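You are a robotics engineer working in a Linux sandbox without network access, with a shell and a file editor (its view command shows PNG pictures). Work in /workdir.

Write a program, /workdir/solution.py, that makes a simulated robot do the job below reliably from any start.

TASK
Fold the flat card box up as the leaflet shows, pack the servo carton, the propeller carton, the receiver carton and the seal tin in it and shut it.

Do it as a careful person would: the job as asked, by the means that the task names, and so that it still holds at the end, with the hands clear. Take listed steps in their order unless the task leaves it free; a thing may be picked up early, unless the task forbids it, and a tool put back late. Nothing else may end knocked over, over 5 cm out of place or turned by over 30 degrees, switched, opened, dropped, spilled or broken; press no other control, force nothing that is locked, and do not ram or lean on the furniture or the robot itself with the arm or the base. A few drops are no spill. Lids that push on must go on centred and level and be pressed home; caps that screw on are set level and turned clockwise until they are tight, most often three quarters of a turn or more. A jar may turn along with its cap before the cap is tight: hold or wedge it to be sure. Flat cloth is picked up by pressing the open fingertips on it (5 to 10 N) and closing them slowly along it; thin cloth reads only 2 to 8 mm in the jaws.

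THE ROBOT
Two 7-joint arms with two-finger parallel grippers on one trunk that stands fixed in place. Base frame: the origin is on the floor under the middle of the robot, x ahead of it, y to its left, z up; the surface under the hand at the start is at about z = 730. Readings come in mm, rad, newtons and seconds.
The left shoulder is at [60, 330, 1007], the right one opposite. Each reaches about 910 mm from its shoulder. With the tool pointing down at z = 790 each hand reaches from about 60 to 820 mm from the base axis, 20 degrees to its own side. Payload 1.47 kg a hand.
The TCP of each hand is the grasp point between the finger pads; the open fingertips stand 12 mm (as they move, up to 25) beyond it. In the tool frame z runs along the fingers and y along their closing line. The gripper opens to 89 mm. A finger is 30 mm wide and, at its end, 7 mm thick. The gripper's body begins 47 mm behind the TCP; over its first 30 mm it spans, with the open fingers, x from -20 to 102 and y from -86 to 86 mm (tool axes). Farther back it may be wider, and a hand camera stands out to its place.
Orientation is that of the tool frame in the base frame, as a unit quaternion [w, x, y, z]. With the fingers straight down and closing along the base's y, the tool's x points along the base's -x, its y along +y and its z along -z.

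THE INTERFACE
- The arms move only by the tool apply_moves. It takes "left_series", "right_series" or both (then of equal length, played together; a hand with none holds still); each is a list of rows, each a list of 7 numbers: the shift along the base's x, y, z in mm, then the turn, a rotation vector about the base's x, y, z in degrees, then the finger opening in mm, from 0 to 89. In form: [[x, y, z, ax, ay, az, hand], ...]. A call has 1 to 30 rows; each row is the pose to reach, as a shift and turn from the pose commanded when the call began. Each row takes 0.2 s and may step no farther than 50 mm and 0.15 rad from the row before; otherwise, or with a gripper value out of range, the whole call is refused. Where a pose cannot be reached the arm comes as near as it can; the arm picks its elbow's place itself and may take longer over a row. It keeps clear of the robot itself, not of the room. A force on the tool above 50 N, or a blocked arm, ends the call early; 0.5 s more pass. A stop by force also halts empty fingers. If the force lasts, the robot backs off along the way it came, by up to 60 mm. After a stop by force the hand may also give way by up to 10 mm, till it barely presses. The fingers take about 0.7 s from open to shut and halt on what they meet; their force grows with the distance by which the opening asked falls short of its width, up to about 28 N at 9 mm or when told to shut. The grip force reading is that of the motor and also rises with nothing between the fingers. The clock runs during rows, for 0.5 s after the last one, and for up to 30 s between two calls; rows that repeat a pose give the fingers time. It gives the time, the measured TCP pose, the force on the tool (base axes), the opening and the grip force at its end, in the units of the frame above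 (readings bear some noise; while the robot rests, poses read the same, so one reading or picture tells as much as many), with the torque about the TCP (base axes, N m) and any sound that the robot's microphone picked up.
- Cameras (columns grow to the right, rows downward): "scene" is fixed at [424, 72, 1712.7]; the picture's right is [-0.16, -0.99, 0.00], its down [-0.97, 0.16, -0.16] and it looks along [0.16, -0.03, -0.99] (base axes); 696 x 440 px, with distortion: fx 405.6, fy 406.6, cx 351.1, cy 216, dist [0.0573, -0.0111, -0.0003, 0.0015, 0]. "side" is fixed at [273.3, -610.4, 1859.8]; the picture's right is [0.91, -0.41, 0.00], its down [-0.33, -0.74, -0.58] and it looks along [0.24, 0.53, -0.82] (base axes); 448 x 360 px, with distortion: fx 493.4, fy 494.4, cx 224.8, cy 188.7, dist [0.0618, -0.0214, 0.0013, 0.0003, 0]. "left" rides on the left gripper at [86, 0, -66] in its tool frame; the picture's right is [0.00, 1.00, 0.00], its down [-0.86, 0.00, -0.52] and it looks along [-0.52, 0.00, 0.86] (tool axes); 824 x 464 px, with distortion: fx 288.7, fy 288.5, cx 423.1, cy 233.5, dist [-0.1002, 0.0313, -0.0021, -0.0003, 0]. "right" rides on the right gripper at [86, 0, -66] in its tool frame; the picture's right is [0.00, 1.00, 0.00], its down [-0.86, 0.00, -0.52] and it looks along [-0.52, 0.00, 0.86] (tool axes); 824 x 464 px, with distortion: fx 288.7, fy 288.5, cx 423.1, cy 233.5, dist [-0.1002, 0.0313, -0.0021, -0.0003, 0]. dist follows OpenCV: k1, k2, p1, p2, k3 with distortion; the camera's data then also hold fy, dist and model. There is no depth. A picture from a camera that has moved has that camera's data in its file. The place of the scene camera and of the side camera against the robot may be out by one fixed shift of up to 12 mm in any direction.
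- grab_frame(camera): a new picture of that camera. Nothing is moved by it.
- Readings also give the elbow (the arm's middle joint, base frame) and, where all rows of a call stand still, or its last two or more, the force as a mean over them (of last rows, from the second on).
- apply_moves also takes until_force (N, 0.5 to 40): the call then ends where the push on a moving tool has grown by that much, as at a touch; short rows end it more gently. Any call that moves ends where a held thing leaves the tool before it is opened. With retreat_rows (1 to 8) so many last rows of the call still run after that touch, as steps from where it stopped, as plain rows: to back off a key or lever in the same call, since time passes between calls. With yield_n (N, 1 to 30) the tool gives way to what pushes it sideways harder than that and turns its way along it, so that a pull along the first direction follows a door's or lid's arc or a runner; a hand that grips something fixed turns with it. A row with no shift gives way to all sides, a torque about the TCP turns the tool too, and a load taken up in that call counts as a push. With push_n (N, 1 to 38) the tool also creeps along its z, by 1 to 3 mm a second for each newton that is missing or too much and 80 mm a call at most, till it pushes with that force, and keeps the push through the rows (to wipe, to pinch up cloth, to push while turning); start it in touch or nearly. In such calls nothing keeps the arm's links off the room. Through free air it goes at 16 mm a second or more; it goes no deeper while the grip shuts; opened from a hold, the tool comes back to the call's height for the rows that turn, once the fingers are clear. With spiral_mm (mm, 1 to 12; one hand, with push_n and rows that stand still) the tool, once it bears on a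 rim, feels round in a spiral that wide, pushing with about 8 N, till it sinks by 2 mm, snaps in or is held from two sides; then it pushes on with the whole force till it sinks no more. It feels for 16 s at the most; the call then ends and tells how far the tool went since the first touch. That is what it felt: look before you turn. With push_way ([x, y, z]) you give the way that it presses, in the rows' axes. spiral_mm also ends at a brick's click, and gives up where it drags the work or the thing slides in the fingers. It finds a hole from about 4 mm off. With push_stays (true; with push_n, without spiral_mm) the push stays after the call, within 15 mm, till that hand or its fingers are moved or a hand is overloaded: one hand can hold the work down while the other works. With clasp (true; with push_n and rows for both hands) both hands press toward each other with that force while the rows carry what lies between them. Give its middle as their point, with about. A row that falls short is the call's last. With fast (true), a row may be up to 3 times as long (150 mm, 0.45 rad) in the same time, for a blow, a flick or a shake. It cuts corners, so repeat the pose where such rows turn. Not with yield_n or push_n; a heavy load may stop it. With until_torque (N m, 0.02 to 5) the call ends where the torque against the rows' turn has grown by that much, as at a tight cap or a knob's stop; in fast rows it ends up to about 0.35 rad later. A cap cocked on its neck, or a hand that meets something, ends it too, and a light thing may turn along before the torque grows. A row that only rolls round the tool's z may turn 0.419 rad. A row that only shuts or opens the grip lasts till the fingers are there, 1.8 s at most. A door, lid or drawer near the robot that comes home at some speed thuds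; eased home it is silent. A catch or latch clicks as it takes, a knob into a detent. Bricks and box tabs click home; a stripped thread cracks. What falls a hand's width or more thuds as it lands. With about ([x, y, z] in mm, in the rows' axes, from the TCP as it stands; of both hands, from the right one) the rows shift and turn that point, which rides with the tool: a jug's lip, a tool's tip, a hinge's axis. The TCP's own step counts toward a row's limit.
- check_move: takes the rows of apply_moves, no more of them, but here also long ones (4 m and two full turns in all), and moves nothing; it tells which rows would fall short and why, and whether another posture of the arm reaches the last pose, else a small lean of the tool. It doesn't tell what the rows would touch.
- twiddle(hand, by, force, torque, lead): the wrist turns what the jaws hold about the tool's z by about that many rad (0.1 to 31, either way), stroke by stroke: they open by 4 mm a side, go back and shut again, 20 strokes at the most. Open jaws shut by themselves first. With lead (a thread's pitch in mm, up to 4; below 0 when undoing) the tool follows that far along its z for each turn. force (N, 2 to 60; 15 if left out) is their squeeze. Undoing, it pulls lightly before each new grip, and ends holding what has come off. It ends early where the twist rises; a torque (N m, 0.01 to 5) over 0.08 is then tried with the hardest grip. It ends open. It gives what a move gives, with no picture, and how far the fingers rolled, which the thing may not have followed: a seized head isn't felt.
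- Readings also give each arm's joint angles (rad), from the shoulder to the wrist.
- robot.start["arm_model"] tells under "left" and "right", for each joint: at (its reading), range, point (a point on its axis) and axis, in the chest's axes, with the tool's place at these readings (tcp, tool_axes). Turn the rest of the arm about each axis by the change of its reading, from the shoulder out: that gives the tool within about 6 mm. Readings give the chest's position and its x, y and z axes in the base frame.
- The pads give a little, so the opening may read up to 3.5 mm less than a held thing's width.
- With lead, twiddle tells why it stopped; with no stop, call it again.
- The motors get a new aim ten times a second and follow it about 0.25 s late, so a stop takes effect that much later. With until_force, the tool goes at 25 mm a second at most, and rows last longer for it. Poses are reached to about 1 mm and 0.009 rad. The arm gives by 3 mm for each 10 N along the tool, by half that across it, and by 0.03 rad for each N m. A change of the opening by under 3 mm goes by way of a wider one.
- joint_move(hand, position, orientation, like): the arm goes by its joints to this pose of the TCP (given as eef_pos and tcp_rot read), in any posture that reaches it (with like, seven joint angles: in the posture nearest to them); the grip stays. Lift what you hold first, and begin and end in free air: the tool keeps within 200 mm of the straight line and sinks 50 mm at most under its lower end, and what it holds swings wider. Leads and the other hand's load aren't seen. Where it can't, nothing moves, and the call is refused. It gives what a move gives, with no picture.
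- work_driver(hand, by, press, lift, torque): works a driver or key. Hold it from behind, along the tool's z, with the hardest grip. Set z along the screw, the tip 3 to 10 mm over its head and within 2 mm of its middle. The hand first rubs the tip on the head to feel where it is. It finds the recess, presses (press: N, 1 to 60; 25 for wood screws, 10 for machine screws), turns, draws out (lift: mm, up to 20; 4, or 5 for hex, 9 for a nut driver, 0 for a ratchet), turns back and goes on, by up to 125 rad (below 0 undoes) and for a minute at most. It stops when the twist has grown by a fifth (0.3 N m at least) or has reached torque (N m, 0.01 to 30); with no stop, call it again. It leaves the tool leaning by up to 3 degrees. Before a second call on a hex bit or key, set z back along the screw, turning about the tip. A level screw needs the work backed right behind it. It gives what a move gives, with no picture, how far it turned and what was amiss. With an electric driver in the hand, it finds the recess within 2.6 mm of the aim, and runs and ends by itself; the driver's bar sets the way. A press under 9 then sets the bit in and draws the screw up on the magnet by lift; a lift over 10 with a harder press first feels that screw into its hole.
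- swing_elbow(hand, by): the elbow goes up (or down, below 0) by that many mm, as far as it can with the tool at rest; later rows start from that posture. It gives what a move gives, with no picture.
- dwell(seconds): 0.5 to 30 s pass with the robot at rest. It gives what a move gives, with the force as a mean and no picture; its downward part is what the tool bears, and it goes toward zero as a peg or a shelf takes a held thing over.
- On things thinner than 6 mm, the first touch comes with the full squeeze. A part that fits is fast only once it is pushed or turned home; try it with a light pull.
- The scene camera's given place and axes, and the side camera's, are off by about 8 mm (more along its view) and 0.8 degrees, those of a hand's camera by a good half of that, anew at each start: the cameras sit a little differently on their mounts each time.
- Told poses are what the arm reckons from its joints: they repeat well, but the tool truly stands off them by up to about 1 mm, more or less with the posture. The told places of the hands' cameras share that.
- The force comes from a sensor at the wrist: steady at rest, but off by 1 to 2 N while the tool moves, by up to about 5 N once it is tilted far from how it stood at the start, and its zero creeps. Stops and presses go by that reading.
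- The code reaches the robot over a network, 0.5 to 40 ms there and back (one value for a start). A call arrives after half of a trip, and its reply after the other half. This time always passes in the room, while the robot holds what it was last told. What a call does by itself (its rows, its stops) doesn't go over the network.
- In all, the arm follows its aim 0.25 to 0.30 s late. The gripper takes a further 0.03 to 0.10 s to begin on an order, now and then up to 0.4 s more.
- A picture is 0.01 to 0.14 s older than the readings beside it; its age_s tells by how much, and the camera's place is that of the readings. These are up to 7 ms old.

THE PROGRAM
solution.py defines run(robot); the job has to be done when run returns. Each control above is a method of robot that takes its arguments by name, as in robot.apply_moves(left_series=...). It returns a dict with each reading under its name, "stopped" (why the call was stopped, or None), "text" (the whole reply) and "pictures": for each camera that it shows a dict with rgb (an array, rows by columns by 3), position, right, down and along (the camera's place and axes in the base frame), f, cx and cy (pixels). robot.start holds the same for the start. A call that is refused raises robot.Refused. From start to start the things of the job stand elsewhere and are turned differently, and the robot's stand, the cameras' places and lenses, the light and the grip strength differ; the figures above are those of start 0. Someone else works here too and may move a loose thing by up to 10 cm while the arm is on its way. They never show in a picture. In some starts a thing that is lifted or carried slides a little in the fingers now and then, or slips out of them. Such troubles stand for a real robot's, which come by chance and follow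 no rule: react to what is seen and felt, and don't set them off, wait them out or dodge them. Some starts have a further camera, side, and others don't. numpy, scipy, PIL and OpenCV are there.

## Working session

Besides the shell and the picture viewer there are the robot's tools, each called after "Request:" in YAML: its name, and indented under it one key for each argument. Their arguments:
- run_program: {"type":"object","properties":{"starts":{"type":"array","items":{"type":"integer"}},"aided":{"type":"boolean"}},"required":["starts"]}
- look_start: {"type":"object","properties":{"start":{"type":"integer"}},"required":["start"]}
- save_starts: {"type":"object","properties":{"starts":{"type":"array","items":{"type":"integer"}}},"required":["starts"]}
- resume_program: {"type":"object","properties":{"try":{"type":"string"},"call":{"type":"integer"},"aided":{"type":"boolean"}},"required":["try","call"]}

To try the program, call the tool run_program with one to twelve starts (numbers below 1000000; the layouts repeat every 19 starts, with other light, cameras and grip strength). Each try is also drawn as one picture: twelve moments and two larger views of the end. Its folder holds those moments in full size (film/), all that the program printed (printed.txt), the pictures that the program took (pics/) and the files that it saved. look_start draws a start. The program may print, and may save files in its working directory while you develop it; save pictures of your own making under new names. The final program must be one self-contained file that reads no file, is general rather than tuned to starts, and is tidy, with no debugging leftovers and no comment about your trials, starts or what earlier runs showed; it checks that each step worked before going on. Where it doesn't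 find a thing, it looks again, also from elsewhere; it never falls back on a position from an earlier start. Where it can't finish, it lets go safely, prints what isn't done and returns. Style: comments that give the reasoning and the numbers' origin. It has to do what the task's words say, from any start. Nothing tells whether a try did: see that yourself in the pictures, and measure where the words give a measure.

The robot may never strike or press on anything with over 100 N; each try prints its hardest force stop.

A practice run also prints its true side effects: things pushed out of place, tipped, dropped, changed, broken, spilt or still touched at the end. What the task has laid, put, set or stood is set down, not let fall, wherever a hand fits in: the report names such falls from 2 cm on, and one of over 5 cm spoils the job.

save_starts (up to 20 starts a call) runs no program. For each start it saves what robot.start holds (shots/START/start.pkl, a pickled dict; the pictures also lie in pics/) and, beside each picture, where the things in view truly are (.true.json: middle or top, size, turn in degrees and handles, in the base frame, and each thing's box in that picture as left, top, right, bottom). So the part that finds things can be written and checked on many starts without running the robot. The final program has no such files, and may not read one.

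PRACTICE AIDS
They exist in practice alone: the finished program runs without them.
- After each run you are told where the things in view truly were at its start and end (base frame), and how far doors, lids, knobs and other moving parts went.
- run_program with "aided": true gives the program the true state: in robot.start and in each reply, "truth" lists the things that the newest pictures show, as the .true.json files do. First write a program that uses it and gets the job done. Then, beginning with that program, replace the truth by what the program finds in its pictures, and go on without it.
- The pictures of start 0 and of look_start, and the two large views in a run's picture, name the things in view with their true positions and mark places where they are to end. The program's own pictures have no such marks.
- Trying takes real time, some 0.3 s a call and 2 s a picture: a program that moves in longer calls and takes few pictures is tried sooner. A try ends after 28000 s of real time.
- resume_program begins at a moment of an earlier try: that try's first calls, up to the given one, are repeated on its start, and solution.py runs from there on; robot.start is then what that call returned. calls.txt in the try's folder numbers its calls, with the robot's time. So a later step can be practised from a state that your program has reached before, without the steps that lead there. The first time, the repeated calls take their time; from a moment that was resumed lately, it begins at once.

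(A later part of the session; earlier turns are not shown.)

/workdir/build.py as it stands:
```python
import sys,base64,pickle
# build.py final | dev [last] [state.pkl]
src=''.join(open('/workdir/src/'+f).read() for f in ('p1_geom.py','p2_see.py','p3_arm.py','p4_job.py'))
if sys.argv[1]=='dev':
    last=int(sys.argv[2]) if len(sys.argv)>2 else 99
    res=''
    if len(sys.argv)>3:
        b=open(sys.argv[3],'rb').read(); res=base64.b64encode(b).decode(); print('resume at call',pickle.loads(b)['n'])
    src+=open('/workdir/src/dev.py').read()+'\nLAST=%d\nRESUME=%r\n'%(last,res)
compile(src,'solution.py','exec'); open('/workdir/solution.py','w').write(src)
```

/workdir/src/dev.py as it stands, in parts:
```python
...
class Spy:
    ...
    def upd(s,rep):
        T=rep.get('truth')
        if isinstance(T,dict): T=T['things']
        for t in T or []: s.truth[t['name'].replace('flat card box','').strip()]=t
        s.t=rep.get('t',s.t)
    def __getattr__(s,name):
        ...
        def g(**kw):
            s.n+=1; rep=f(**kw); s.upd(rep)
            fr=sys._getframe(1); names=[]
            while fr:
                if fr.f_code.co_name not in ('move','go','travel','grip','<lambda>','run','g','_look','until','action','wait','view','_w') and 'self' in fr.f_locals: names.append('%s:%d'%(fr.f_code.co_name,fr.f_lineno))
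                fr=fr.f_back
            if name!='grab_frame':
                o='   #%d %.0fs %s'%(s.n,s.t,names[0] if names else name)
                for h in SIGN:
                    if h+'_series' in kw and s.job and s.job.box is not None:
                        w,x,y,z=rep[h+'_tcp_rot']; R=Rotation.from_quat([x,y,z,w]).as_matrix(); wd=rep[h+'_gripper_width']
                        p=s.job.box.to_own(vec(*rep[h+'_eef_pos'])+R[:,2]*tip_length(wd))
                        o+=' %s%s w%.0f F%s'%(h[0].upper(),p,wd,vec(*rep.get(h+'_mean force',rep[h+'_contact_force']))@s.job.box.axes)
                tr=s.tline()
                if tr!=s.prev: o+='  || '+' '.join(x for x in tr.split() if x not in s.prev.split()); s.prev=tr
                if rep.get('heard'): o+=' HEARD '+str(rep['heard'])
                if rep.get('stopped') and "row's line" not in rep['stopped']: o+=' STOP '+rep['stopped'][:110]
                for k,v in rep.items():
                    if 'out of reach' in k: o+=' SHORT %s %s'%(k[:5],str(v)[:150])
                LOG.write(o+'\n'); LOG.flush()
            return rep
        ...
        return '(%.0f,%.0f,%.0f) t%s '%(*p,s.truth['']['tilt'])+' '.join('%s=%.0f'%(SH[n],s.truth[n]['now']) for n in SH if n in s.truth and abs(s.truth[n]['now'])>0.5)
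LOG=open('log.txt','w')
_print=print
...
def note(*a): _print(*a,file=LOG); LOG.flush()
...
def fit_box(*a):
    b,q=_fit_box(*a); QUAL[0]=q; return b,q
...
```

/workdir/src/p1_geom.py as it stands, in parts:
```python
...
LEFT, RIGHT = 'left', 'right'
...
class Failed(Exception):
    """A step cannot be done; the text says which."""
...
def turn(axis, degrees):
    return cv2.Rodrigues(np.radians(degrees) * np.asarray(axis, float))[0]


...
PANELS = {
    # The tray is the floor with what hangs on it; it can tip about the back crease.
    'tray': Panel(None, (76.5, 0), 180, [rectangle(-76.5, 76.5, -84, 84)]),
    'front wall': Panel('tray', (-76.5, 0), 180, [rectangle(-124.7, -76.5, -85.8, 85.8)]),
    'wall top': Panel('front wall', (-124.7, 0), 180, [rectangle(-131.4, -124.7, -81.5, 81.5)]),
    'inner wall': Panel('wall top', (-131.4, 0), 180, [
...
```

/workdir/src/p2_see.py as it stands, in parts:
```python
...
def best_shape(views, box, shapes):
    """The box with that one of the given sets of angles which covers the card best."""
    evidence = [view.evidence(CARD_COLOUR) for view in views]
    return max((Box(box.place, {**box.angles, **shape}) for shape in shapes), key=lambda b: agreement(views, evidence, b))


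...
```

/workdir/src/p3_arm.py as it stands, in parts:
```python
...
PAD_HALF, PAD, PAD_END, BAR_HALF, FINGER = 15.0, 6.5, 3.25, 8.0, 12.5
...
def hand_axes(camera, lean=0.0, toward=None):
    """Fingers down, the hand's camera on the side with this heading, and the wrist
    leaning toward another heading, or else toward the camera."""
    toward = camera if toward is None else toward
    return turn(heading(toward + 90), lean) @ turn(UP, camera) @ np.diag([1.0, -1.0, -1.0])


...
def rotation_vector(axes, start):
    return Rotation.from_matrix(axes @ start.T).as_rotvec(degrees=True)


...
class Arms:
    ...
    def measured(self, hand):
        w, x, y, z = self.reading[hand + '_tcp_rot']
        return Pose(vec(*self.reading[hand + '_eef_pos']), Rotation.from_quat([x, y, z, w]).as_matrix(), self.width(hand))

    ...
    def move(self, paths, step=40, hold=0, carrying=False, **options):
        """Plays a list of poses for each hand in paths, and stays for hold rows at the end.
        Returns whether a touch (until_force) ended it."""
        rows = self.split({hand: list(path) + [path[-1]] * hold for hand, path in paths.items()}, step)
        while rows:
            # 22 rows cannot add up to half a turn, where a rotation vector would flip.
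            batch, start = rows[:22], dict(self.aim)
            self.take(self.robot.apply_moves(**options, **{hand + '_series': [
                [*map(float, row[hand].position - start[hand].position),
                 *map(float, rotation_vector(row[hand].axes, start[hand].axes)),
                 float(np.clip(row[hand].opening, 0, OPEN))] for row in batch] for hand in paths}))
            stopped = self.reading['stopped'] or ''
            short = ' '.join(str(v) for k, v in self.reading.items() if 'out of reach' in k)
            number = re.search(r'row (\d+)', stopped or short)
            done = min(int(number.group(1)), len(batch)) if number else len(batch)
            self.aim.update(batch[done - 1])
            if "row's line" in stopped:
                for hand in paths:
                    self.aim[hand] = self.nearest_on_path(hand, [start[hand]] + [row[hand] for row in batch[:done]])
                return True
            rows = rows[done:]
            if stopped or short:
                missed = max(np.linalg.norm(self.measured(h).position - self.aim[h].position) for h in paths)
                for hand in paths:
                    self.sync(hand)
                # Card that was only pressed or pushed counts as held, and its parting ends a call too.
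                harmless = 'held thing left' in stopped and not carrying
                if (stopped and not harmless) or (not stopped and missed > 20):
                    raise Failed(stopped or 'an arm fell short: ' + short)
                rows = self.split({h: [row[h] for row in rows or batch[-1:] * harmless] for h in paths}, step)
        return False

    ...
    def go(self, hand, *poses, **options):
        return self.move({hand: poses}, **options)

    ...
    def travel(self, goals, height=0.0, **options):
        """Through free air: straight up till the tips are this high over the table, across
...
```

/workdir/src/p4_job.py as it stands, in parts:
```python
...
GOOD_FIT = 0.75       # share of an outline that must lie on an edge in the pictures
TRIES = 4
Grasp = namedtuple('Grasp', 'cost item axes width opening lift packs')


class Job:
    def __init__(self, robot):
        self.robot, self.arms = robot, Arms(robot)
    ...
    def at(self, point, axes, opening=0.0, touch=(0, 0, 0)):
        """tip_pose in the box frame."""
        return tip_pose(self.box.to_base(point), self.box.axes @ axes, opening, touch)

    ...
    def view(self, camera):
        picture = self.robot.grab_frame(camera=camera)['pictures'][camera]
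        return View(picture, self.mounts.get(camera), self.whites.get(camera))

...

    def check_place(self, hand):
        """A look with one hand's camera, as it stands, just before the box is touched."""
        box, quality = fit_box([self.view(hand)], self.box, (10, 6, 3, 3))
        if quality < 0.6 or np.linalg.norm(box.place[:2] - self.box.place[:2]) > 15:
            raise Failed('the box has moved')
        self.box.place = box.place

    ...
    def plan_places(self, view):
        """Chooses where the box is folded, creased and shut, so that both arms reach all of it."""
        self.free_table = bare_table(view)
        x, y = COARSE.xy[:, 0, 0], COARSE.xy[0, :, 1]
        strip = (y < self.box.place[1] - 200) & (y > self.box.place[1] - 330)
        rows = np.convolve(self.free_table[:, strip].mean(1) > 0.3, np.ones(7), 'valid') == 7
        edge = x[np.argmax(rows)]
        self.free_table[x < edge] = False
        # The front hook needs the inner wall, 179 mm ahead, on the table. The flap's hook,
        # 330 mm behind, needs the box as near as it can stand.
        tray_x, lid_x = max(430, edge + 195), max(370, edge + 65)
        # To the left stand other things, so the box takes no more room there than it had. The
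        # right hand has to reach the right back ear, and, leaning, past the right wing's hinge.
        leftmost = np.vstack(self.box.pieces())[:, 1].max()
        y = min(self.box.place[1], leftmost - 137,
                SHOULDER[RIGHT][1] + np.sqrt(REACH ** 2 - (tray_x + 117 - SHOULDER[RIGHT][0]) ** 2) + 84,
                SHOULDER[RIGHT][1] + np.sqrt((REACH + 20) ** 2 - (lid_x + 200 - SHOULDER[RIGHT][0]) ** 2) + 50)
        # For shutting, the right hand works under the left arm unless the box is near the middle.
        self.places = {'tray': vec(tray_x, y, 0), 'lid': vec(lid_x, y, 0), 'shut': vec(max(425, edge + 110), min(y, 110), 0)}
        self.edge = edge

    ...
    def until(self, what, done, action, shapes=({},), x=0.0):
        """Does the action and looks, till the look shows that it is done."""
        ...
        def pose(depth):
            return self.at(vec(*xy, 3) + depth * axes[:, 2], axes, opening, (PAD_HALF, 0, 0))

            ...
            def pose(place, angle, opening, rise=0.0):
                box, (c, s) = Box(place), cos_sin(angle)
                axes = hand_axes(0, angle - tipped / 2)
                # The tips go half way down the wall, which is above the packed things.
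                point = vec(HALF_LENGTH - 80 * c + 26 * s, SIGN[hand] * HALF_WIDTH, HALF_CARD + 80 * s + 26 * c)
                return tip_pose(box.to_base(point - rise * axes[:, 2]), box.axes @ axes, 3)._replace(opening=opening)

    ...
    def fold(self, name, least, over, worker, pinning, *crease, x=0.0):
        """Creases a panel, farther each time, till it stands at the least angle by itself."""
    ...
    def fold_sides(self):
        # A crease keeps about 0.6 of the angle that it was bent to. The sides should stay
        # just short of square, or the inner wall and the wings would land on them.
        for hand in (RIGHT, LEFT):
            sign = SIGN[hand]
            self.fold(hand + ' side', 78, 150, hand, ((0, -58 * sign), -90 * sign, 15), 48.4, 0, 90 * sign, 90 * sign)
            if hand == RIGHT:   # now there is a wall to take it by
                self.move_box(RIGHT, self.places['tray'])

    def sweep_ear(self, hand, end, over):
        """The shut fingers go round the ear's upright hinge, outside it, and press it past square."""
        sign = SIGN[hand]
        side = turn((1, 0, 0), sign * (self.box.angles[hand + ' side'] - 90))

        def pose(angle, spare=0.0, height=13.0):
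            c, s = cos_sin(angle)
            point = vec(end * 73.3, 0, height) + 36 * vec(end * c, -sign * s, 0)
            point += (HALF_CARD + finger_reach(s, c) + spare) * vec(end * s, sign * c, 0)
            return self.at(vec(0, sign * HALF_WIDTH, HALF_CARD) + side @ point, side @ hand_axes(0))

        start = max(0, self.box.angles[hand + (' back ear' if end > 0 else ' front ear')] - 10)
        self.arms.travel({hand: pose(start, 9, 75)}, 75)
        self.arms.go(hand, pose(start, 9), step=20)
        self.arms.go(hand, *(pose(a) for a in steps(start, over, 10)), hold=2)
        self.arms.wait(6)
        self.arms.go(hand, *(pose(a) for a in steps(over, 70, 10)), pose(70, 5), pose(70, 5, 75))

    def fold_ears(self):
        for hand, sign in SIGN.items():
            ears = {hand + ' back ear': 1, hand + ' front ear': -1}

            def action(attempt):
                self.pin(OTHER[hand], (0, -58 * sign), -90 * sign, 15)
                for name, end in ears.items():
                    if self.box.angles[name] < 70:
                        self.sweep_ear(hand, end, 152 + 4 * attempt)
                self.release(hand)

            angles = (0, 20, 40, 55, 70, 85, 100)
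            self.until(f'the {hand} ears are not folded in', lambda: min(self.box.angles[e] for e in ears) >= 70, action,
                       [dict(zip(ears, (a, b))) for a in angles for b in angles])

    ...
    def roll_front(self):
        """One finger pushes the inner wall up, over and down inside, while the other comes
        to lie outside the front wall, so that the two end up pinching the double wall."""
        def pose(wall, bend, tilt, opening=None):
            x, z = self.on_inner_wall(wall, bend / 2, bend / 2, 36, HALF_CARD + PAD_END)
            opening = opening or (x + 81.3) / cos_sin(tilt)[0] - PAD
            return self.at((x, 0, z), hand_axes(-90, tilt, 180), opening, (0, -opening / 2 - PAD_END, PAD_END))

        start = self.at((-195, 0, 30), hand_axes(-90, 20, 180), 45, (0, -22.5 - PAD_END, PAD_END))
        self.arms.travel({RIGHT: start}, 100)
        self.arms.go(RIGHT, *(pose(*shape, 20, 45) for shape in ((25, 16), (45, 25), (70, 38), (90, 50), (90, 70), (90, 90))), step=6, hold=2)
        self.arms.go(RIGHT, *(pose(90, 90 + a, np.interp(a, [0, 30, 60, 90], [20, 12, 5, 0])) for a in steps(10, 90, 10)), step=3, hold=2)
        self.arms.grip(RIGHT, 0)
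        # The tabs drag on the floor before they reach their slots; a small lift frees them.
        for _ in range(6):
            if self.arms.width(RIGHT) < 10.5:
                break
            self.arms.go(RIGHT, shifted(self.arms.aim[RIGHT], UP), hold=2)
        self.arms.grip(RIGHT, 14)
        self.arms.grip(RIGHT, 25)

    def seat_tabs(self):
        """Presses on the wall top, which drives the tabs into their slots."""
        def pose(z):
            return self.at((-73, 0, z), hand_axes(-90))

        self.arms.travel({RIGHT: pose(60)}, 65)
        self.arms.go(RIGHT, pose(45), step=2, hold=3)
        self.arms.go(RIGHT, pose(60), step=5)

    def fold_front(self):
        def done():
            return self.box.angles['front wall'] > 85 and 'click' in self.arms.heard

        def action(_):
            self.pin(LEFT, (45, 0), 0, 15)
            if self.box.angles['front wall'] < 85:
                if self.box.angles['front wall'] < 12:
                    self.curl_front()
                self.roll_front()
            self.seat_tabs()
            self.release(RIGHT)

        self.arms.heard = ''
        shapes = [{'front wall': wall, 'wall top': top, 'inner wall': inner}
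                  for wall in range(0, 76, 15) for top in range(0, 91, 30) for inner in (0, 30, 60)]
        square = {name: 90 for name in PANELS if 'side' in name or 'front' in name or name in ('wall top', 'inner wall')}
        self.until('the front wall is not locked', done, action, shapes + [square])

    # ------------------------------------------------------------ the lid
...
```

```bash
cd /workdir && cp -r src old/src_035 && python3 - <<'EOF'
import re
def sub(f,a,b,n=1):
    s=open('src/'+f).read(); assert s.count(a)>=1,(f,a); assert n==0 or s.count(a)==n,(f,a,s.count(a)); open('src/'+f,'w').write(s.replace(a,b))
# 1 bounded move
sub('p3_arm.py','''        while rows:
            # 22 rows''','''        interruptions = 0
        while rows:
            # 22 rows''')
sub('p3_arm.py','''                missed = max(np.linalg.norm(self.measured(h).position - self.aim[h].position) for h in paths)
''','''                interruptions += 1
                # A degree of turn counts as the 2.5 mm that it makes half way up the hand.
                missed = max(max(np.linalg.norm(self.measured(h).position - self.aim[h].position),
                                 2.5 * np.linalg.norm(rotation_vector(self.measured(h).axes, self.aim[h].axes))) for h in paths)
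''')
sub('p3_arm.py','''if (stopped and not harmless) or (not stopped and missed > 20):''','''if (stopped and not harmless) or (not stopped and missed > 20) or interruptions > 10:''')
# 2 caps in dev
sub('dev.py','''            s.n+=1; rep=f(**kw); s.upd(rep)''','''            if s.n>1000 or time.time()-T0>7000: note('CAP'); raise SystemError('cap')
            s.n+=1; rep=f(**kw); s.upd(rep)''')
sub('dev.py','''LOG=open('log.txt','w')''','''LOG=open('log.txt','w'); T0=time.time()''')
# 3 ears
sub('p4_job.py','''        side = turn((1, 0, 0), sign * (self.box.angles[hand + ' side'] - 90))
''','''        # Pressing an ear over bends its side back out to about 82 degrees.
        side = turn((1, 0, 0), sign * (min(self.box.angles[hand + ' side'], 82) - 90))
''')
sub('p4_job.py','''        start = max(0, self.box.angles[hand + (' back ear' if end > 0 else ' front ear')] - 10)
        self.arms.travel({hand: pose(start, 9, 75)}, 75)
        self.arms.go(hand, pose(start, 9), step=20)
''','''        start = self.box.angles[hand + (' back ear' if end > 0 else ' front ear')] - 15
        self.arms.travel({hand: pose(start, 9, 70)}, 75)
        if self.arms.go(hand, pose(start, 9), step=10, until_force=8):
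            raise Failed('the fingers came down on an ear')
''')
sub('p4_job.py','''angles = (0, 20, 40, 55, 70, 85, 100)''','''angles = (-10, 15, 35, 55, 70, 85, 100)''')
sub('p4_job.py','''            self.fold(hand + ' side', 78, 150, hand, ((0, -58 * sign), -90 * sign, 15), 48.4, 0, 90 * sign, 90 * sign)
''','''            self.fold(hand + ' side', 80, 155, hand, ((0, -58 * sign), -90 * sign, 15), 48.4, 0, 90 * sign, 90 * sign)
            self.box.angles.update({hand + ' front ear': -10, hand + ' back ear': -10})   # they lag behind their side
''')
sub('p4_job.py','''        # A crease keeps about 0.6 of the angle that it was bent to. The sides should stay
        # just short of square, or the inner wall and the wings would land on them.
''','''        # A crease keeps about 0.6 of the angle that it was bent to. The sides should not
        # pass square, or the inner wall and the wings would land on them.
''')
# check_place with shapes
sub('p4_job.py','''    def check_place(self, hand):
        """A look with one hand's camera, as it stands, just before the box is touched."""
        box, quality = fit_box([self.view(hand)], self.box, (10, 6, 3, 3))
''','''    def check_place(self, hand, shapes=({},)):
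        """A look with one hand's camera, as it stands, just before the box is touched."""
        views = [self.view(hand)]
        box, quality = fit_box(views, best_shape(views, self.box, shapes), (10, 6, 3, 3))
''')
sub('p4_job.py','''        start = self.at((-195, 0, 30), hand_axes(-90, 20, 180), 45, (0, -22.5 - PAD_END, PAD_END))
        self.arms.travel({RIGHT: start}, 100)
        self.arms.go(RIGHT, *(pose(*shape, 20, 45) for shape in ((25, 16), (45, 25), (70, 38), (90, 50), (90, 70), (90, 90))), step=6, hold=2)
''','''        def start(z):
            return self.at((-195, 0, z), hand_axes(-90), 45, (0, -22.5 - PAD_END, PAD_END))

        # The box creeps a few mm under the curling. The hand tilts only as it moves off
        # from the robot, since the left shoulder may be near.
        self.arms.travel({RIGHT: start(110)}, 100)
        self.check_place(RIGHT, CURLED)
        self.arms.go(RIGHT, start(30), step=20)
        self.arms.go(RIGHT, *(pose(*shape, 45) for shape in (
            (25, 16, 8), (45, 25, 14), (70, 38, 20), (90, 50, 20), (90, 70, 20), (90, 90, 20))), step=6, hold=2)
''')
sub('p4_job.py','''        self.arms.travel({RIGHT: pose(60)}, 65)
        self.arms.go(RIGHT, pose(45), step=2, hold=3)
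        self.arms.go(RIGHT, pose(60), step=5)
''','''        self.arms.travel({RIGHT: pose(110)}, 110)
        self.check_place(RIGHT, [ROLLED])
        # The wall is 51 mm high; the arm's give turns the rest into 20 to 28 N.
        for z in (44, 42.5, 41):
            self.arms.go(RIGHT, pose(58), step=15)
            self.arms.go(RIGHT, pose(z), step=2, hold=4)
            if self.arms.heard.count('click') >= 2:
                break
        self.arms.go(RIGHT, pose(60), step=5)
''')
sub('p4_job.py','''        shapes = [{'front wall': wall, 'wall top': top, 'inner wall': inner}
                  for wall in range(0, 76, 15) for top in range(0, 91, 30) for inner in (0, 30, 60)]
        square = {name: 90 for name in PANELS if 'side' in name or 'front' in name or name in ('wall top', 'inner wall')}
        self.until('the front wall is not locked', done, action, shapes + [square])
''','''        self.until('the front wall is not locked', done, action, CURLED + [ROLLED])
''')
sub('p4_job.py','''TRIES = 4
''','''TRIES = 4
# Shapes of the front wall: on its way up, and rolled over the ears, which pulls the sides square.
CURLED = [{'front wall': wall, 'wall top': top, 'inner wall': inner}
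          for wall in range(0, 76, 10) for top in range(0, 91, 30) for inner in (0, 30, 60)]
ROLLED = {name: 90 for name in PANELS if 'side' in name or 'front' in name or name in ('wall top', 'inner wall')}
''')
sub('p4_job.py','''        # The front hook needs the inner wall, 179 mm ahead, on the table. The flap's hook,
        # 330 mm behind, needs the box as near as it can stand.
        tray_x, lid_x = max(430, edge + 195), max(370, edge + 65)''','''        # The front hook needs the inner wall, 179 mm ahead, on the table, and its hand clear of
        # the other shoulder. The flap's hook, 330 mm behind, needs the box as near as it can stand.
        tray_x, lid_x = max(455, edge + 195), max(370, edge + 65)''')
EOF
python3 build.py dev && (nohup top -b -d 120 -n 60 -w 150 > /tmp/top.log 2>&1 &)
```

```text
(no output)
```

Request:
run_program:
  starts: [1,2,9,11,15,17]
  aided: true

```text
start 1: the program ran to its end; ended at 500 s after 243 calls; force stops 0; side effects: none; picture: runs/036_start1/film.png
truly, at the start (base frame, mm): flat card box middle [379.0, 185.0, 731.0], turned -65.0 degrees; servo carton middle [433.0, -2.0, 740.0], turned -69.0 degrees; flat card box inside top [381.0, 186.0, 733.0], turned -65.0 degrees; propeller carton middle [681.0, 26.0, 739.0], turned -57.0 degrees; receiver carton middle [455.0, -104.0, 739.0], turned -79.0 degrees; seal tin middle [568.0, -75.0, 739.0], turned 131.0 degrees; flat card box left side middle [334.0, 284.0, 731.0], turned to -0.0 degrees (shut 90.0, open 0.0); flat card box back wall middle [471.0, 228.0, 731.0], turned to -0.0 degrees (shut 90.0, open 0.0); flat card box left back ear middle [425.0, 325.0, 731.0], turned to 0.0 degrees (shut 90.0, open 0.0); club t-shirt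 middle [516.0, -384.0, 732.0], its own corners (two of the hem, then the upper outer ends) [[271.0, -239.0, 732.0], [300.0, -570.0, 732.0], [653.0, -626.0, 733.0], [609.0, -123.0, 733.0]], the middle of its top edge [718.0, -367.0, 732.0], 100% lying open; flat card box right front ear middle [331.0, 44.0, 731.0], turned to -0.0 degrees (shut 90.0, open 0.0); flat card box front wall middle [288.0, 143.0, 731.0], turned to -0.0 degrees (shut 90.0, open 0.0); flat card box right side middle [425.0, 87.0, 731.0], turned to 0.0 degrees (shut 90.0, open 0.0); flat card box left front ear middle [241.0, 241.0, 731.0], turned to -0.0 degrees (shut 90.0, open 0.0); blue test plug middle [437.0, 417.0, 736.0], turned 90.0 degrees; flat card box lid middle [557.0, 268.0, 731.0], turned to 0.0 degrees (shut 90.0, open 0.0)
truly, at the end (base frame, mm): flat card box middle [470.0, 182.0, 731.0], turned -90.0 degrees; servo carton middle [509.0, -12.0, 740.0], turned 180.0 degrees; flat card box inside top [472.0, 182.0, 733.0], turned -90.0 degrees; propeller carton middle [680.0, -52.0, 739.0], turned -90.0 degrees; receiver carton middle [455.0, -104.0, 739.0], turned -79.0 degrees; seal tin middle [568.0, -75.0, 739.0], turned 131.0 degrees; flat card box inner wall middle [373.0, 182.0, 787.0], turned to 35.7 degrees (shut 90.0, open 0.0); flat card box wall top middle [357.0, 182.0, 766.0], turned to 56.8 degrees (shut 90.0, open 0.0); flat card box right front ear middle [395.0, 127.0, 756.0], turned to 87.3 degrees (shut 90.0, open 0.0); flat card box front wall middle [375.0, 182.0, 747.0], turned to 39.8 degrees (shut 90.0, open 0.0); flat card box left front ear middle [395.0, 237.0, 756.0], turned to 87.0 degrees (shut 90.0, open 0.0); flat card box right back ear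 middle [543.0, 124.0, 756.0], turned to 90.4 degrees (shut 90.0, open 0.0); flat card box left back ear middle [545.0, 239.0, 756.0], turned to 87.6 degrees (shut 90.0, open 0.0); flat card box back wall middle [571.0, 181.0, 732.0], turned to 0.1 degrees (shut 90.0, open 0.0); flat card box right side middle [469.0, 97.0, 756.0], turned to 88.2 degrees (shut 90.0, open 0.0); flat card box left side middle [470.0, 266.0, 756.0], turned to 89.2 degrees (shut 90.0, open 0.0)
truly, parts that move: flat card box left side turns from 90 (shut) to 0 (open) degrees: -0 at the start, -0 to 148.4 on the way, 89.2 at the end; flat card box back wall turns from 90 (shut) to 0 (open) degrees: -0 at the start, -0.2 to 0.3 on the way, 0.1 at the end; flat card box left back ear turns from 90 (shut) to 0 (open) degrees: 0 at the start, -35.6 to 150.3 on the way, 87.6 at the end; flat card box right front ear turns from 90 (shut) to 0 (open) degrees: -0 at the start, -27.9 to 150.7 on the way, 87.3 at the end; flat card box front wall turns from 90 (shut) to 0 (open) degrees: -0 at the start, -0 to 90.5 on the way, 39.8 at the end; flat card box right side turns from 90 (shut) to 0 (open) degrees: 0 at the start, 0 to 146.7 on the way, 88.2 at the end; flat card box left front ear turns from 90 (shut) to 0 (open) degrees: -0 at the start, -35.6 to 149.1 on the way, 87 at the end; flat card box lid turns from 90 (shut) to 0 (open) degrees: 0 at the start, -0.1 to 0 on the way, -0.1 at the end
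Trying again: an arm fell short: row 2 (row 2: the arm would meet the other arm; short by 29.0 mm and 0.0 rad)
Trying again: stopped in row 20 (right hand): the arm was blocked (hand on the other arm); the commanded pose is now the measured one
Trying again: an arm fell short: row 2 (row 2: the arm would meet the other arm; short by 26.0 mm and 0.0 rad)
Stopped in folding the front wall : an arm fell short: row 1 (row 1: the arm would meet the other arm; short by 11.0 mm and 0.0 rad)
end calls 243 t=500 real 669 (470,182,0) t0 LS=89 RS=88 FW=40 LBE=88 LFE=87 RFE=87 RBE=90 WT=57 IW=36

start 2: the program ran to its end; ended at 501 s after 222 calls; force stops 3, the hardest at 52 N; side effects: none; picture: runs/036_start2/film.png
truly, at the start (base frame, mm): flat card box middle [426.0, 51.0, 731.0], turned -115.0 degrees; servo carton middle [343.0, -259.0, 740.0], turned -4.0 degrees; flat card box inside top [428.0, 50.0, 733.0], turned -115.0 degrees; propeller carton middle [467.0, -161.0, 739.0], turned 172.0 degrees; receiver carton middle [529.0, -191.0, 739.0], turned -86.0 degrees; seal tin middle [675.0, -186.0, 739.0], turned 40.0 degrees; flat card box left side middle [471.0, 149.0, 731.0], turned to 0.0 degrees (shut 90.0, open 0.0); flat card box right back ear middle [472.0, -89.0, 731.0], turned to 0.0 degrees (shut 90.0, open 0.0); flat card box right lid wing middle [566.0, -121.0, 731.0], turned to 0.0 degrees (shut 90.0, open 0.0); flat card box back wall middle [518.0, 9.0, 731.0], turned to -0.0 degrees (shut 90.0, open 0.0); flat card box left back ear middle [562.0, 107.0, 731.0], turned to 0.0 degrees (shut 90.0, open 0.0); flat card box front wall middle [335.0, 93.0, 731.0], turned to -0.0 degrees (shut 90.0, open 0.0); flat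 card box left front ear middle [378.0, 192.0, 731.0], turned to -0.0 degrees (shut 90.0, open 0.0); flat card box wall top middle [310.0, 104.0, 731.0], turned to -0.0 degrees (shut 90.0, open 0.0); flat card box right side middle [381.0, -47.0, 731.0], turned to 0.0 degrees (shut 90.0, open 0.0); flat card box inner wall middle [285.0, 116.0, 731.0], turned to 0.0 degrees (shut 90.0, open 0.0)
truly, at the end (base frame, mm): flat card box middle [461.0, 46.0, 732.0], turned -91.0 degrees; servo carton middle [343.0, -259.0, 740.0], turned -4.0 degrees; flat card box inside top [462.0, 46.0, 733.0], turned -91.0 degrees; propeller carton middle [467.0, -161.0, 739.0], turned 172.0 degrees; receiver carton middle [529.0, -191.0, 739.0], turned -86.0 degrees; seal tin middle [675.0, -186.0, 739.0], turned 40.0 degrees; flat card box left side middle [462.0, 130.0, 756.0], turned to 89.6 degrees (shut 90.0, open 0.0); flat card box right side middle [460.0, -39.0, 756.0], turned to 88.1 degrees (shut 90.0, open 0.0); flat card box left back ear middle [535.0, 102.0, 756.0], turned to 89.4 degrees (shut 90.0, open 0.0); flat card box right front ear middle [386.0, -8.0, 756.0], turned to 88.6 degrees (shut 90.0, open 0.0); flat card box left front ear middle [387.0, 102.0, 756.0], turned to 87.9 degrees (shut 90.0, open 0.0); flat card box right back ear middle [533.0, -13.0, 756.0], turned to 89.4 degrees (shut 90.0, open 0.0); flat card box inner wall middle [376.0, 47.0, 789.0], turned to 36.0 degrees (shut 90.0, open 0.0); blue test plug middle [437.0, 317.0, 736.0], turned 90.0 degrees; flat card box wall top middle [355.0, 48.0, 772.0], turned to 57.6 degrees (shut 90.0, open 0.0); flat card box front wall middle [369.0, 47.0, 750.0], turned to 51.3 degrees (shut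 90.0, open 0.0)
truly, parts that move: flat card box left side turns from 90 (shut) to 0 (open) degrees: 0 at the start, 0 to 149 on the way, 89.6 at the end; flat card box right back ear turns from 90 (shut) to 0 (open) degrees: 0 at the start, -27.9 to 152.7 on the way, 89.4 at the end; flat card box right lid wing turns from 90 (shut) to 0 (open) degrees: 0 at the start, 0 to 0 on the way, 0 at the end; flat card box back wall turns from 90 (shut) to 0 (open) degrees: -0 at the start, -0 to 0.3 on the way, -0 at the end; flat card box left back ear turns from 90 (shut) to 0 (open) degrees: 0 at the start, -38.2 to 152.8 on the way, 89.4 at the end; flat card box front wall turns from 90 (shut) to 0 (open) degrees: -0 at the start, -0 to 90.4 on the way, 51.3 at the end; flat card box left front ear turns from 90 (shut) to 0 (open) degrees: -0 at the start, -38.2 to 150.3 on the way, 87.9 at the end; flat card box wall top turns from 90 (shut) to 0 (open) degrees: -0 at the start, -0 to 98.5 on the way, 57.6 at the end
Trying again: the box has moved
Trying again: stopped in row 19 (right hand): the force on the tool passed its limit at 52 N (the readings are from after the stop); the commanded pose is now the measured one
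Trying again: stopped in row 16 (right hand): the force on the tool passed its limit at 52 N (the readings are from after the stop); the commanded pose is now the measured one
Trying again: stopped in row 20 (right hand): the force on the tool passed its limit at 50 N (the readings are from after the stop); the commanded pose is now the measured one
Stopped in folding the front wall : the front wall is not locked
end calls 222 t=501 real 683 (461,46,-1) t0 LS=90 RS=88 FW=51 LBE=89 LFE=88 RFE=89 RBE=89 WT=58 IW=36

start 9: the program ran to its end; ended at 519 s after 227 calls; force stops 1, the hardest at 50 N; side effects: none; picture: runs/036_start9/film.png
truly, at the start (base frame, mm): flat card box middle [506.0, 58.0, 731.0], turned -116.0 degrees; servo carton middle [453.0, -274.0, 740.0], turned 111.0 degrees; flat card box inside top [507.0, 57.0, 733.0], turned -116.0 degrees; propeller carton middle [515.0, -193.0, 739.0], turned 39.0 degrees; receiver carton middle [349.0, -206.0, 739.0], turned -68.0 degrees; seal tin middle [704.0, -228.0, 739.0], turned -36.0 degrees; flat card box front wall middle [415.0, 101.0, 731.0], turned to -0.0 degrees (shut 90.0, open 0.0); flat card box wall top middle [390.0, 113.0, 731.0], turned to -0.0 degrees (shut 90.0, open 0.0); flat card box inner wall middle [366.0, 125.0, 731.0], turned to 0.0 degrees (shut 90.0, open 0.0); flat card box left front ear middle [460.0, 199.0, 731.0], turned to -0.0 degrees (shut 90.0, open 0.0); flat card box left side middle [553.0, 155.0, 731.0], turned to 0.0 degrees (shut 90.0, open 0.0); flat card box right front ear middle [366.0, 5.0, 731.0], turned to -0.0 degrees (shut 90.0, open 0.0); flat card box right side middle [458.0, -40.0, 731.0], turned to 0.0 degrees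 (shut 90.0, open 0.0); blue test plug middle [487.0, 267.0, 736.0], turned 90.0 degrees; flat card box back wall middle [596.0, 14.0, 731.0], turned to -0.0 degrees (shut 90.0, open 0.0); flat card box left back ear middle [643.0, 111.0, 731.0], turned to 0.0 degrees (shut 90.0, open 0.0)
truly, at the end (base frame, mm): flat card box middle [462.0, 52.0, 731.0], turned -91.0 degrees; servo carton middle [453.0, -274.0, 740.0], turned 111.0 degrees; flat card box inside top [464.0, 52.0, 733.0], turned -91.0 degrees; propeller carton middle [515.0, -193.0, 739.0], turned 39.0 degrees; receiver carton middle [349.0, -206.0, 739.0], turned -68.0 degrees; seal tin middle [704.0, -228.0, 739.0], turned -36.0 degrees; flat card box left side middle [464.0, 136.0, 756.0], turned to 88.9 degrees (shut 90.0, open 0.0); flat card box right side middle [461.0, -33.0, 756.0], turned to 87.6 degrees (shut 90.0, open 0.0); blue test plug middle [487.0, 267.0, 736.0], turned 90.0 degrees; flat card box right back ear middle [534.0, -8.0, 757.0], turned to 90.7 degrees (shut 90.0, open 0.0); flat card box left back ear middle [537.0, 108.0, 756.0], turned to 88.3 degrees (shut 90.0, open 0.0); flat card box left front ear middle [389.0, 108.0, 756.0], turned to 87.1 degrees (shut 90.0, open 0.0); flat card box right front ear middle [387.0, -3.0, 757.0], turned to 88.8 degrees (shut 90.0, open 0.0); flat card box inner wall middle [378.0, 53.0, 787.0], turned to 41.1 degrees (shut 90.0, open 0.0); blue test plug middle [487.0, 313.0, 736.0], turned 90.0 degrees; blue test lead middle [392.0, 291.0, 733.0]
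truly, parts that move: flat card box front wall turns from 90 (shut) to 0 (open) degrees: -0 at the start, -0 to 90.4 on the way, 51.4 at the end; flat card box wall top turns from 90 (shut) to 0 (open) degrees: -0 at the start, -0 to 98.3 on the way, 57.3 at the end; flat card box inner wall turns from 90 (shut) to 0 (open) degrees: 0 at the start, 0 to 63.1 on the way, 41.1 at the end; flat card box left front ear turns from 90 (shut) to 0 (open) degrees: -0 at the start, -33.5 to 148.3 on the way, 87.1 at the end; flat card box left side turns from 90 (shut) to 0 (open) degrees: 0 at the start, 0 to 147.9 on the way, 88.9 at the end; flat card box right front ear turns from 90 (shut) to 0 (open) degrees: -0 at the start, -27.1 to 151.6 on the way, 88.8 at the end; flat card box right side turns from 90 (shut) to 0 (open) degrees: 0 at the start, 0 to 145.8 on the way, 87.6 at the end; flat card box back wall turns from 90 (shut) to 0 (open) degrees: -0 at the start, -0.1 to 0.3 on the way, 0 at the end
Trying again: the box has moved
Trying again: stopped in row 20 (right hand): the arm was blocked (hand on the other arm); the commanded pose is now the measured one
Trying again: stopped in row 20 (right hand): the arm was blocked (hand on the other arm); the commanded pose is now the measured one
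Trying again: stopped in row 16 (right hand): the force on the tool passed its limit at 50 N (the readings are from after the stop) (hand on the other arm); the commanded pose is now the measured one
Stopped in folding the front wall : the front wall is not locked
end calls 227 t=519 real 698 (462,52,-1) t0 LS=89 RS=88 FW=51 LBE=88 LFE=87 RFE=89 RBE=91 WT=57 IW=41

start 11: the program ran to its end; ended at 513 s after 234 calls; force stops 0; side effects: none; picture: runs/036_start11/film.png
truly, at the start (base frame, mm): flat card box middle [343.0, 236.0, 731.0], turned -90.0 degrees; servo carton middle [265.0, 47.0, 740.0], turned -35.0 degrees; flat card box inside top [345.0, 236.0, 733.0], turned -90.0 degrees; propeller carton middle [432.0, -2.0, 739.0], turned 174.0 degrees; receiver carton middle [538.0, 17.0, 739.0], turned 46.0 degrees; seal tin middle [624.0, 4.0, 739.0], turned -127.0 degrees; club t-shirt middle [516.0, -334.0, 732.0], its own corners (two of the hem, then the upper outer ends) [[271.0, -189.0, 732.0], [300.0, -521.0, 732.0], [653.0, -576.0, 733.0], [609.0, -73.0, 733.0]], the middle of its top edge [718.0, -317.0, 732.0], 100% lying open; flat card box left back ear middle [443.0, 345.0, 731.0], turned to 0.0 degrees (shut 90.0, open 0.0); flat card box left side middle [343.0, 345.0, 731.0], turned to 0.0 degrees (shut 90.0, open 0.0); flat card box back wall middle [444.0, 237.0, 731.0], turned to -0.0 degrees (shut 90.0, open 0.0); blue test plug middle [437.0, 467.0, 736.0], turned 90.0 degrees; flat card box left lid wing middle [542.0, 335.0, 731.0], turned to 0.0 degrees (shut 90.0, open 0.0); flat card box lid middle [539.0, 237.0, 731.0], turned to -0.0 degrees (shut 90.0, open 0.0); blue test lead middle [342.0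, 490.0, 733.0]; blue test plug middle [437.0, 513.0, 736.0], turned 90.0 degrees; flat card box left front ear middle [240.0, 344.0, 731.0], turned to -0.0 degrees (shut 90.0, open 0.0)
truly, at the end (base frame, mm): flat card box middle [468.0, 217.0, 731.0], turned -90.0 degrees; servo carton middle [262.0, -28.0, 740.0], turned -180.0 degrees; flat card box inside top [470.0, 217.0, 733.0], turned -90.0 degrees; propeller carton middle [432.0, -2.0, 739.0], turned 174.0 degrees; receiver carton middle [538.0, 17.0, 739.0], turned 46.0 degrees; seal tin middle [624.0, 4.0, 739.0], turned -127.0 degrees; flat card box inner wall middle [369.0, 217.0, 788.0], turned to 33.4 degrees (shut 90.0, open 0.0); flat card box wall top middle [355.0, 217.0, 766.0], turned to 54.5 degrees (shut 90.0, open 0.0); flat card box right front ear middle [393.0, 161.0, 756.0], turned to 87.2 degrees (shut 90.0, open 0.0); flat card box front wall middle [373.0, 217.0, 747.0], turned to 39.5 degrees (shut 90.0, open 0.0); flat card box left front ear middle [393.0, 272.0, 756.0], turned to 87.1 degrees (shut 90.0, open 0.0); flat card box right back ear middle [541.0, 159.0, 756.0], turned to 90.1 degrees (shut 90.0, open 0.0); flat card box left back ear middle [542.0, 275.0, 756.0], turned to 88.7 degrees (shut 90.0, open 0.0); flat card box right side middle [468.0, 132.0, 756.0], turned to 88.3 degrees (shut 90.0, open 0.0); flat card box left side middle [468.0, 302.0, 756.0], turned to 88.5 degrees (shut 90.0, open 0.0); flat card box back wall middle [569.0, 217.0, 732.0], turned to 0.1 degrees (shut 90.0, open 0.0)
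truly, parts that move: flat card box left back ear turns from 90 (shut) to 0 (open) degrees: 0 at the start, -30.7 to 151.8 on the way, 88.7 at the end; flat card box left side turns from 90 (shut) to 0 (open) degrees: 0 at the start, 0 to 147.3 on the way, 88.5 at the end; flat card box back wall turns from 90 (shut) to 0 (open) degrees: -0 at the start, -0 to 0.3 on the way, 0.1 at the end; flat card box left lid wing turns from 90 (shut) to 0 (open) degrees: 0 at the start, 0 to 0.1 on the way, 0.1 at the end; flat card box lid turns from 90 (shut) to 0 (open) degrees: -0 at the start, -0.1 to -0 on the way, -0.1 at the end; flat card box left front ear turns from 90 (shut) to 0 (open) degrees: -0 at the start, -30.7 to 151.4 on the way, 87.1 at the end; flat card box right side turns from 90 (shut) to 0 (open) degrees: 0 at the start, 0 to 146.9 on the way, 88.3 at the end; flat card box right back ear turns from 90 (shut) to 0 (open) degrees: 0 at the start, -28.8 to 153.1 on the way, 90.1 at the end
Trying again: an arm fell short: row 2 (row 2: the arm would meet the other arm; short by 29.0 mm and 0.0 rad)
Trying again: stopped in row 20 (right hand): the arm was blocked; the commanded pose is now the measured one
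Trying again: an arm fell short: row 1 (row 1: the arm would meet the other arm; short by 35.0 mm and 0.0 rad)
Stopped in folding the front wall : an arm fell short: row 1 (row 1: the arm would meet the other arm; short by 12.0 mm and 0.0 rad)
end calls 234 t=513 real 690 (468,217,0) t0 LS=88 RS=88 FW=40 LBE=89 LFE=87 RFE=87 RBE=90 WT=54 IW=33

start 15: the program ran to its end; ended at 545 s after 262 calls; force stops 0; side effects: none; picture: runs/036_start15/film.png
truly, at the start (base frame, mm): flat card box middle [497.0, 269.0, 731.0], turned -107.0 degrees; servo carton middle [311.0, 117.0, 740.0], turned -35.0 degrees; flat card box inside top [499.0, 269.0, 733.0], turned -107.0 degrees; propeller carton middle [398.0, -25.0, 739.0], turned 168.0 degrees; receiver carton middle [695.0, -3.0, 739.0], turned -119.0 degrees; seal tin middle [490.0, 35.0, 739.0], turned 170.0 degrees; flat card box front wall middle [400.0, 298.0, 731.0], turned to -0.0 degrees (shut 90.0, open 0.0); flat card box wall top middle [374.0, 306.0, 731.0], turned to -0.0 degrees (shut 90.0, open 0.0); flat card box left front ear middle [430.0, 402.0, 731.0], turned to -0.0 degrees (shut 90.0, open 0.0); flat card box inner wall middle [348.0, 313.0, 731.0], turned to -0.0 degrees (shut 90.0, open 0.0); flat card box left side middle [528.0, 373.0, 731.0], turned to 0.0 degrees (shut 90.0, open 0.0); flat card box right front ear middle [368.0, 195.0, 731.0], turned to -0.0 degrees (shut 90.0, open 0.0); blue test plug middle [487.0, 467.0, 736.0], turned 90.0 degrees; blue test lead middle [392.0, 490.0, 733.0]; flat card box right side middle [466.0, 165.0, 731.0], turned to 0.0 degrees (shut 90.0, open 0.0); blue test plug middle [487.0, 513.0, 736.0], turned 90.0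 degrees
truly, at the end (base frame, mm): flat card box middle [484.0, 206.0, 731.0], turned -90.0 degrees; servo carton middle [312.0, 20.0, 740.0], turned -180.0 degrees; flat card box inside top [486.0, 206.0, 733.0], turned -90.0 degrees; propeller carton middle [398.0, -25.0, 739.0], turned 168.0 degrees; receiver carton middle [695.0, -3.0, 739.0], turned -119.0 degrees; seal tin middle [491.0, -32.0, 739.0], turned 130.0 degrees; flat card box inner wall middle [387.0, 205.0, 786.0], turned to 37.1 degrees (shut 90.0, open 0.0); flat card box wall top middle [370.0, 205.0, 765.0], turned to 56.0 degrees (shut 90.0, open 0.0); flat card box front wall middle [389.0, 205.0, 747.0], turned to 39.3 degrees (shut 90.0, open 0.0); flat card box right front ear middle [410.0, 149.0, 757.0], turned to 87.0 degrees (shut 90.0, open 0.0); flat card box left front ear middle [409.0, 261.0, 756.0], turned to 87.1 degrees (shut 90.0, open 0.0); flat card box left back ear middle [557.0, 264.0, 756.0], turned to 88.3 degrees (shut 90.0, open 0.0); flat card box right back ear middle [558.0, 148.0, 757.0], turned to 90.0 degrees (shut 90.0, open 0.0); flat card box left side middle [483.0, 290.0, 756.0], turned to 88.7 degrees (shut 90.0, open 0.0); flat card box right side middle [485.0, 120.0, 756.0], turned to 86.5 degrees (shut 90.0, open 0.0); flat card box back wall middle [585.0, 207.0, 732.0], turned to 0.1 degrees (shut 90.0, open 0.0)
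truly, parts that move: flat card box front wall turns from 90 (shut) to 0 (open) degrees: -0 at the start, -0 to 89.1 on the way, 39.3 at the end; flat card box wall top turns from 90 (shut) to 0 (open) degrees: -0 at the start, -0 to 97.7 on the way, 56 at the end; flat card box left front ear turns from 90 (shut) to 0 (open) degrees: -0 at the start, -32 to 149.5 on the way, 87.1 at the end; flat card box inner wall turns from 90 (shut) to 0 (open) degrees: -0 at the start, -0 to 67 on the way, 37.1 at the end; flat card box left side turns from 90 (shut) to 0 (open) degrees: 0 at the start, 0 to 147.5 on the way, 88.7 at the end; flat card box right front ear turns from 90 (shut) to 0 (open) degrees: -0 at the start, -22.4 to 148.9 on the way, 87 at the end; flat card box right side turns from 90 (shut) to 0 (open) degrees: 0 at the start, 0 to 144.1 on the way, 86.5 at the end; flat card box left back ear turns from 90 (shut) to 0 (open) degrees: 0 at the start, -31.9 to 151.5 on the way, 88.3 at the end
Trying again: an arm fell short: row 2 (row 2: the arm would meet the other arm; short by 29.0 mm and 0.0 rad)
Trying again: stopped in row 20 (right hand): the arm was blocked (hand on the other arm); the commanded pose is now the measured one
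Trying again: stopped in row 20 (right hand): the arm was blocked (hand on the other arm); the commanded pose is now the measured one
Trying again: an arm fell short: row 1 (row 1: the arm would meet the other arm; short by 19.0 mm and 0.0 rad)
Stopped in folding the front wall : an arm fell short: row 1 (row 1: the arm would meet the other arm; short by 10.0 mm and 0.0 rad)
end calls 262 t=546 real 720 (484,206,0) t0 LS=89 RS=86 FW=39 LBE=88 LFE=87 RFE=87 RBE=90 WT=56 IW=37

start 17: the program ran to its end; ended at 586 s after 278 calls; force stops 0; side effects: none; picture: runs/036_start17/film.png
truly, at the start (base frame, mm): flat card box middle [565.0, 140.0, 731.0], turned -77.0 degrees; servo carton middle [359.0, 63.0, 740.0], turned 94.0 degrees; flat card box inside top [567.0, 140.0, 733.0], turned -77.0 degrees; propeller carton middle [797.0, -45.0, 739.0], turned -135.0 degrees; receiver carton middle [432.0, -139.0, 739.0], turned -169.0 degrees; seal tin middle [634.0, -46.0, 739.0], turned 33.0 degrees; flat card box left front ear middle [442.0, 223.0, 731.0], turned to -0.0 degrees (shut 90.0, open 0.0); flat card box wall top middle [440.0, 112.0, 731.0], turned to -0.0 degrees (shut 90.0, open 0.0); flat card box front wall middle [467.0, 118.0, 731.0], turned to -0.0 degrees (shut 90.0, open 0.0); flat card box inner wall middle [414.0, 106.0, 731.0], turned to 0.0 degrees (shut 90.0, open 0.0); flat card box left side middle [541.0, 246.0, 731.0], turned to 0.0 degrees (shut 90.0, open 0.0); flat card box right front ear middle [489.0, 12.0, 731.0], turned to -0.0 degrees (shut 90.0, open 0.0); flat card box right side middle [589.0, 34.0, 731.0], turned to 0.0 degrees (shut 90.0, open 0.0); flat card box left back ear middle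 [639.0, 267.0, 731.0], turned to 0.0 degrees (shut 90.0, open 0.0); flat card box back wall middle [663.0, 162.0, 731.0], turned to -0.0 degrees (shut 90.0, open 0.0); blue test plug middle [537.0, 417.0, 736.0], turned 90.0 degrees
truly, at the end (base frame, mm): flat card box middle [538.0, 134.0, 731.0], turned -90.0 degrees; servo carton middle [362.0, -48.0, 740.0], turned 0.0 degrees; flat card box inside top [539.0, 134.0, 733.0], turned -90.0 degrees; propeller carton middle [797.0, -45.0, 739.0], turned -135.0 degrees; receiver carton middle [432.0, -139.0, 739.0], turned -169.0 degrees; seal tin middle [619.0, -112.0, 739.0], turned 4.0 degrees; flat card box left side middle [538.0, 218.0, 756.0], turned to 88.1 degrees (shut 90.0, open 0.0); flat card box right side middle [537.0, 49.0, 756.0], turned to 87.9 degrees (shut 90.0, open 0.0); flat card box left front ear middle [462.0, 190.0, 756.0], turned to 85.3 degrees (shut 90.0, open 0.0); flat card box left back ear middle [611.0, 191.0, 756.0], turned to 89.6 degrees (shut 90.0, open 0.0); flat card box right front ear middle [463.0, 78.0, 757.0], turned to 87.0 degrees (shut 90.0, open 0.0); flat card box right back ear middle [611.0, 75.0, 756.0], turned to 89.3 degrees (shut 90.0, open 0.0); flat card box inner wall middle [447.0, 134.0, 788.0], turned to 37.0 degrees (shut 90.0, open 0.0); blue test plug middle [537.0, 417.0, 736.0], turned 90.0 degrees; flat card box wall top middle [428.0, 134.0, 769.0], turned to 57.1 degrees (shut 90.0, open 0.0); flat card box front wall middle [444.0, 134.0, 749.0], turned to 45.7 degrees (shut 90.0, open 0.0)
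truly, parts that move: flat card box left front ear turns from 90 (shut) to 0 (open) degrees: -0 at the start, -27.9 to 146.3 on the way, 85.3 at the end; flat card box wall top turns from 90 (shut) to 0 (open) degrees: -0 at the start, -0 to 98.4 on the way, 57.1 at the end; flat card box front wall turns from 90 (shut) to 0 (open) degrees: -0 at the start, -0 to 90.3 on the way, 45.7 at the end; flat card box inner wall turns from 90 (shut) to 0 (open) degrees: 0 at the start, 0 to 66.3 on the way, 37 at the end; flat card box left side turns from 90 (shut) to 0 (open) degrees: 0 at the start, 0 to 146.6 on the way, 88.1 at the end; flat card box right front ear turns from 90 (shut) to 0 (open) degrees: -0 at the start, -27.9 to 149.3 on the way, 87 at the end; flat card box right side turns from 90 (shut) to 0 (open) degrees: 0 at the start, 0 to 146.1 on the way, 87.9 at the end; flat card box left back ear turns from 90 (shut) to 0 (open) degrees: 0 at the start, -27.9 to 153 on the way, 89.6 at the end
Trying again: an arm fell short: row 2 (row 2: the arm would meet the other arm; short by 30.0 mm and 0.0 rad)
Trying again: stopped in row 20 (right hand): the arm was blocked; the commanded pose is now the measured one
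Trying again: the box has moved
Trying again: the box has moved
Stopped in folding the front wall : the front wall is not locked
end calls 278 t=586 real 777 (538,134,0) t0 LS=88 RS=88 FW=46 LBE=90 LFE=85 RFE=87 RBE=89 WT=57 IW=37
```

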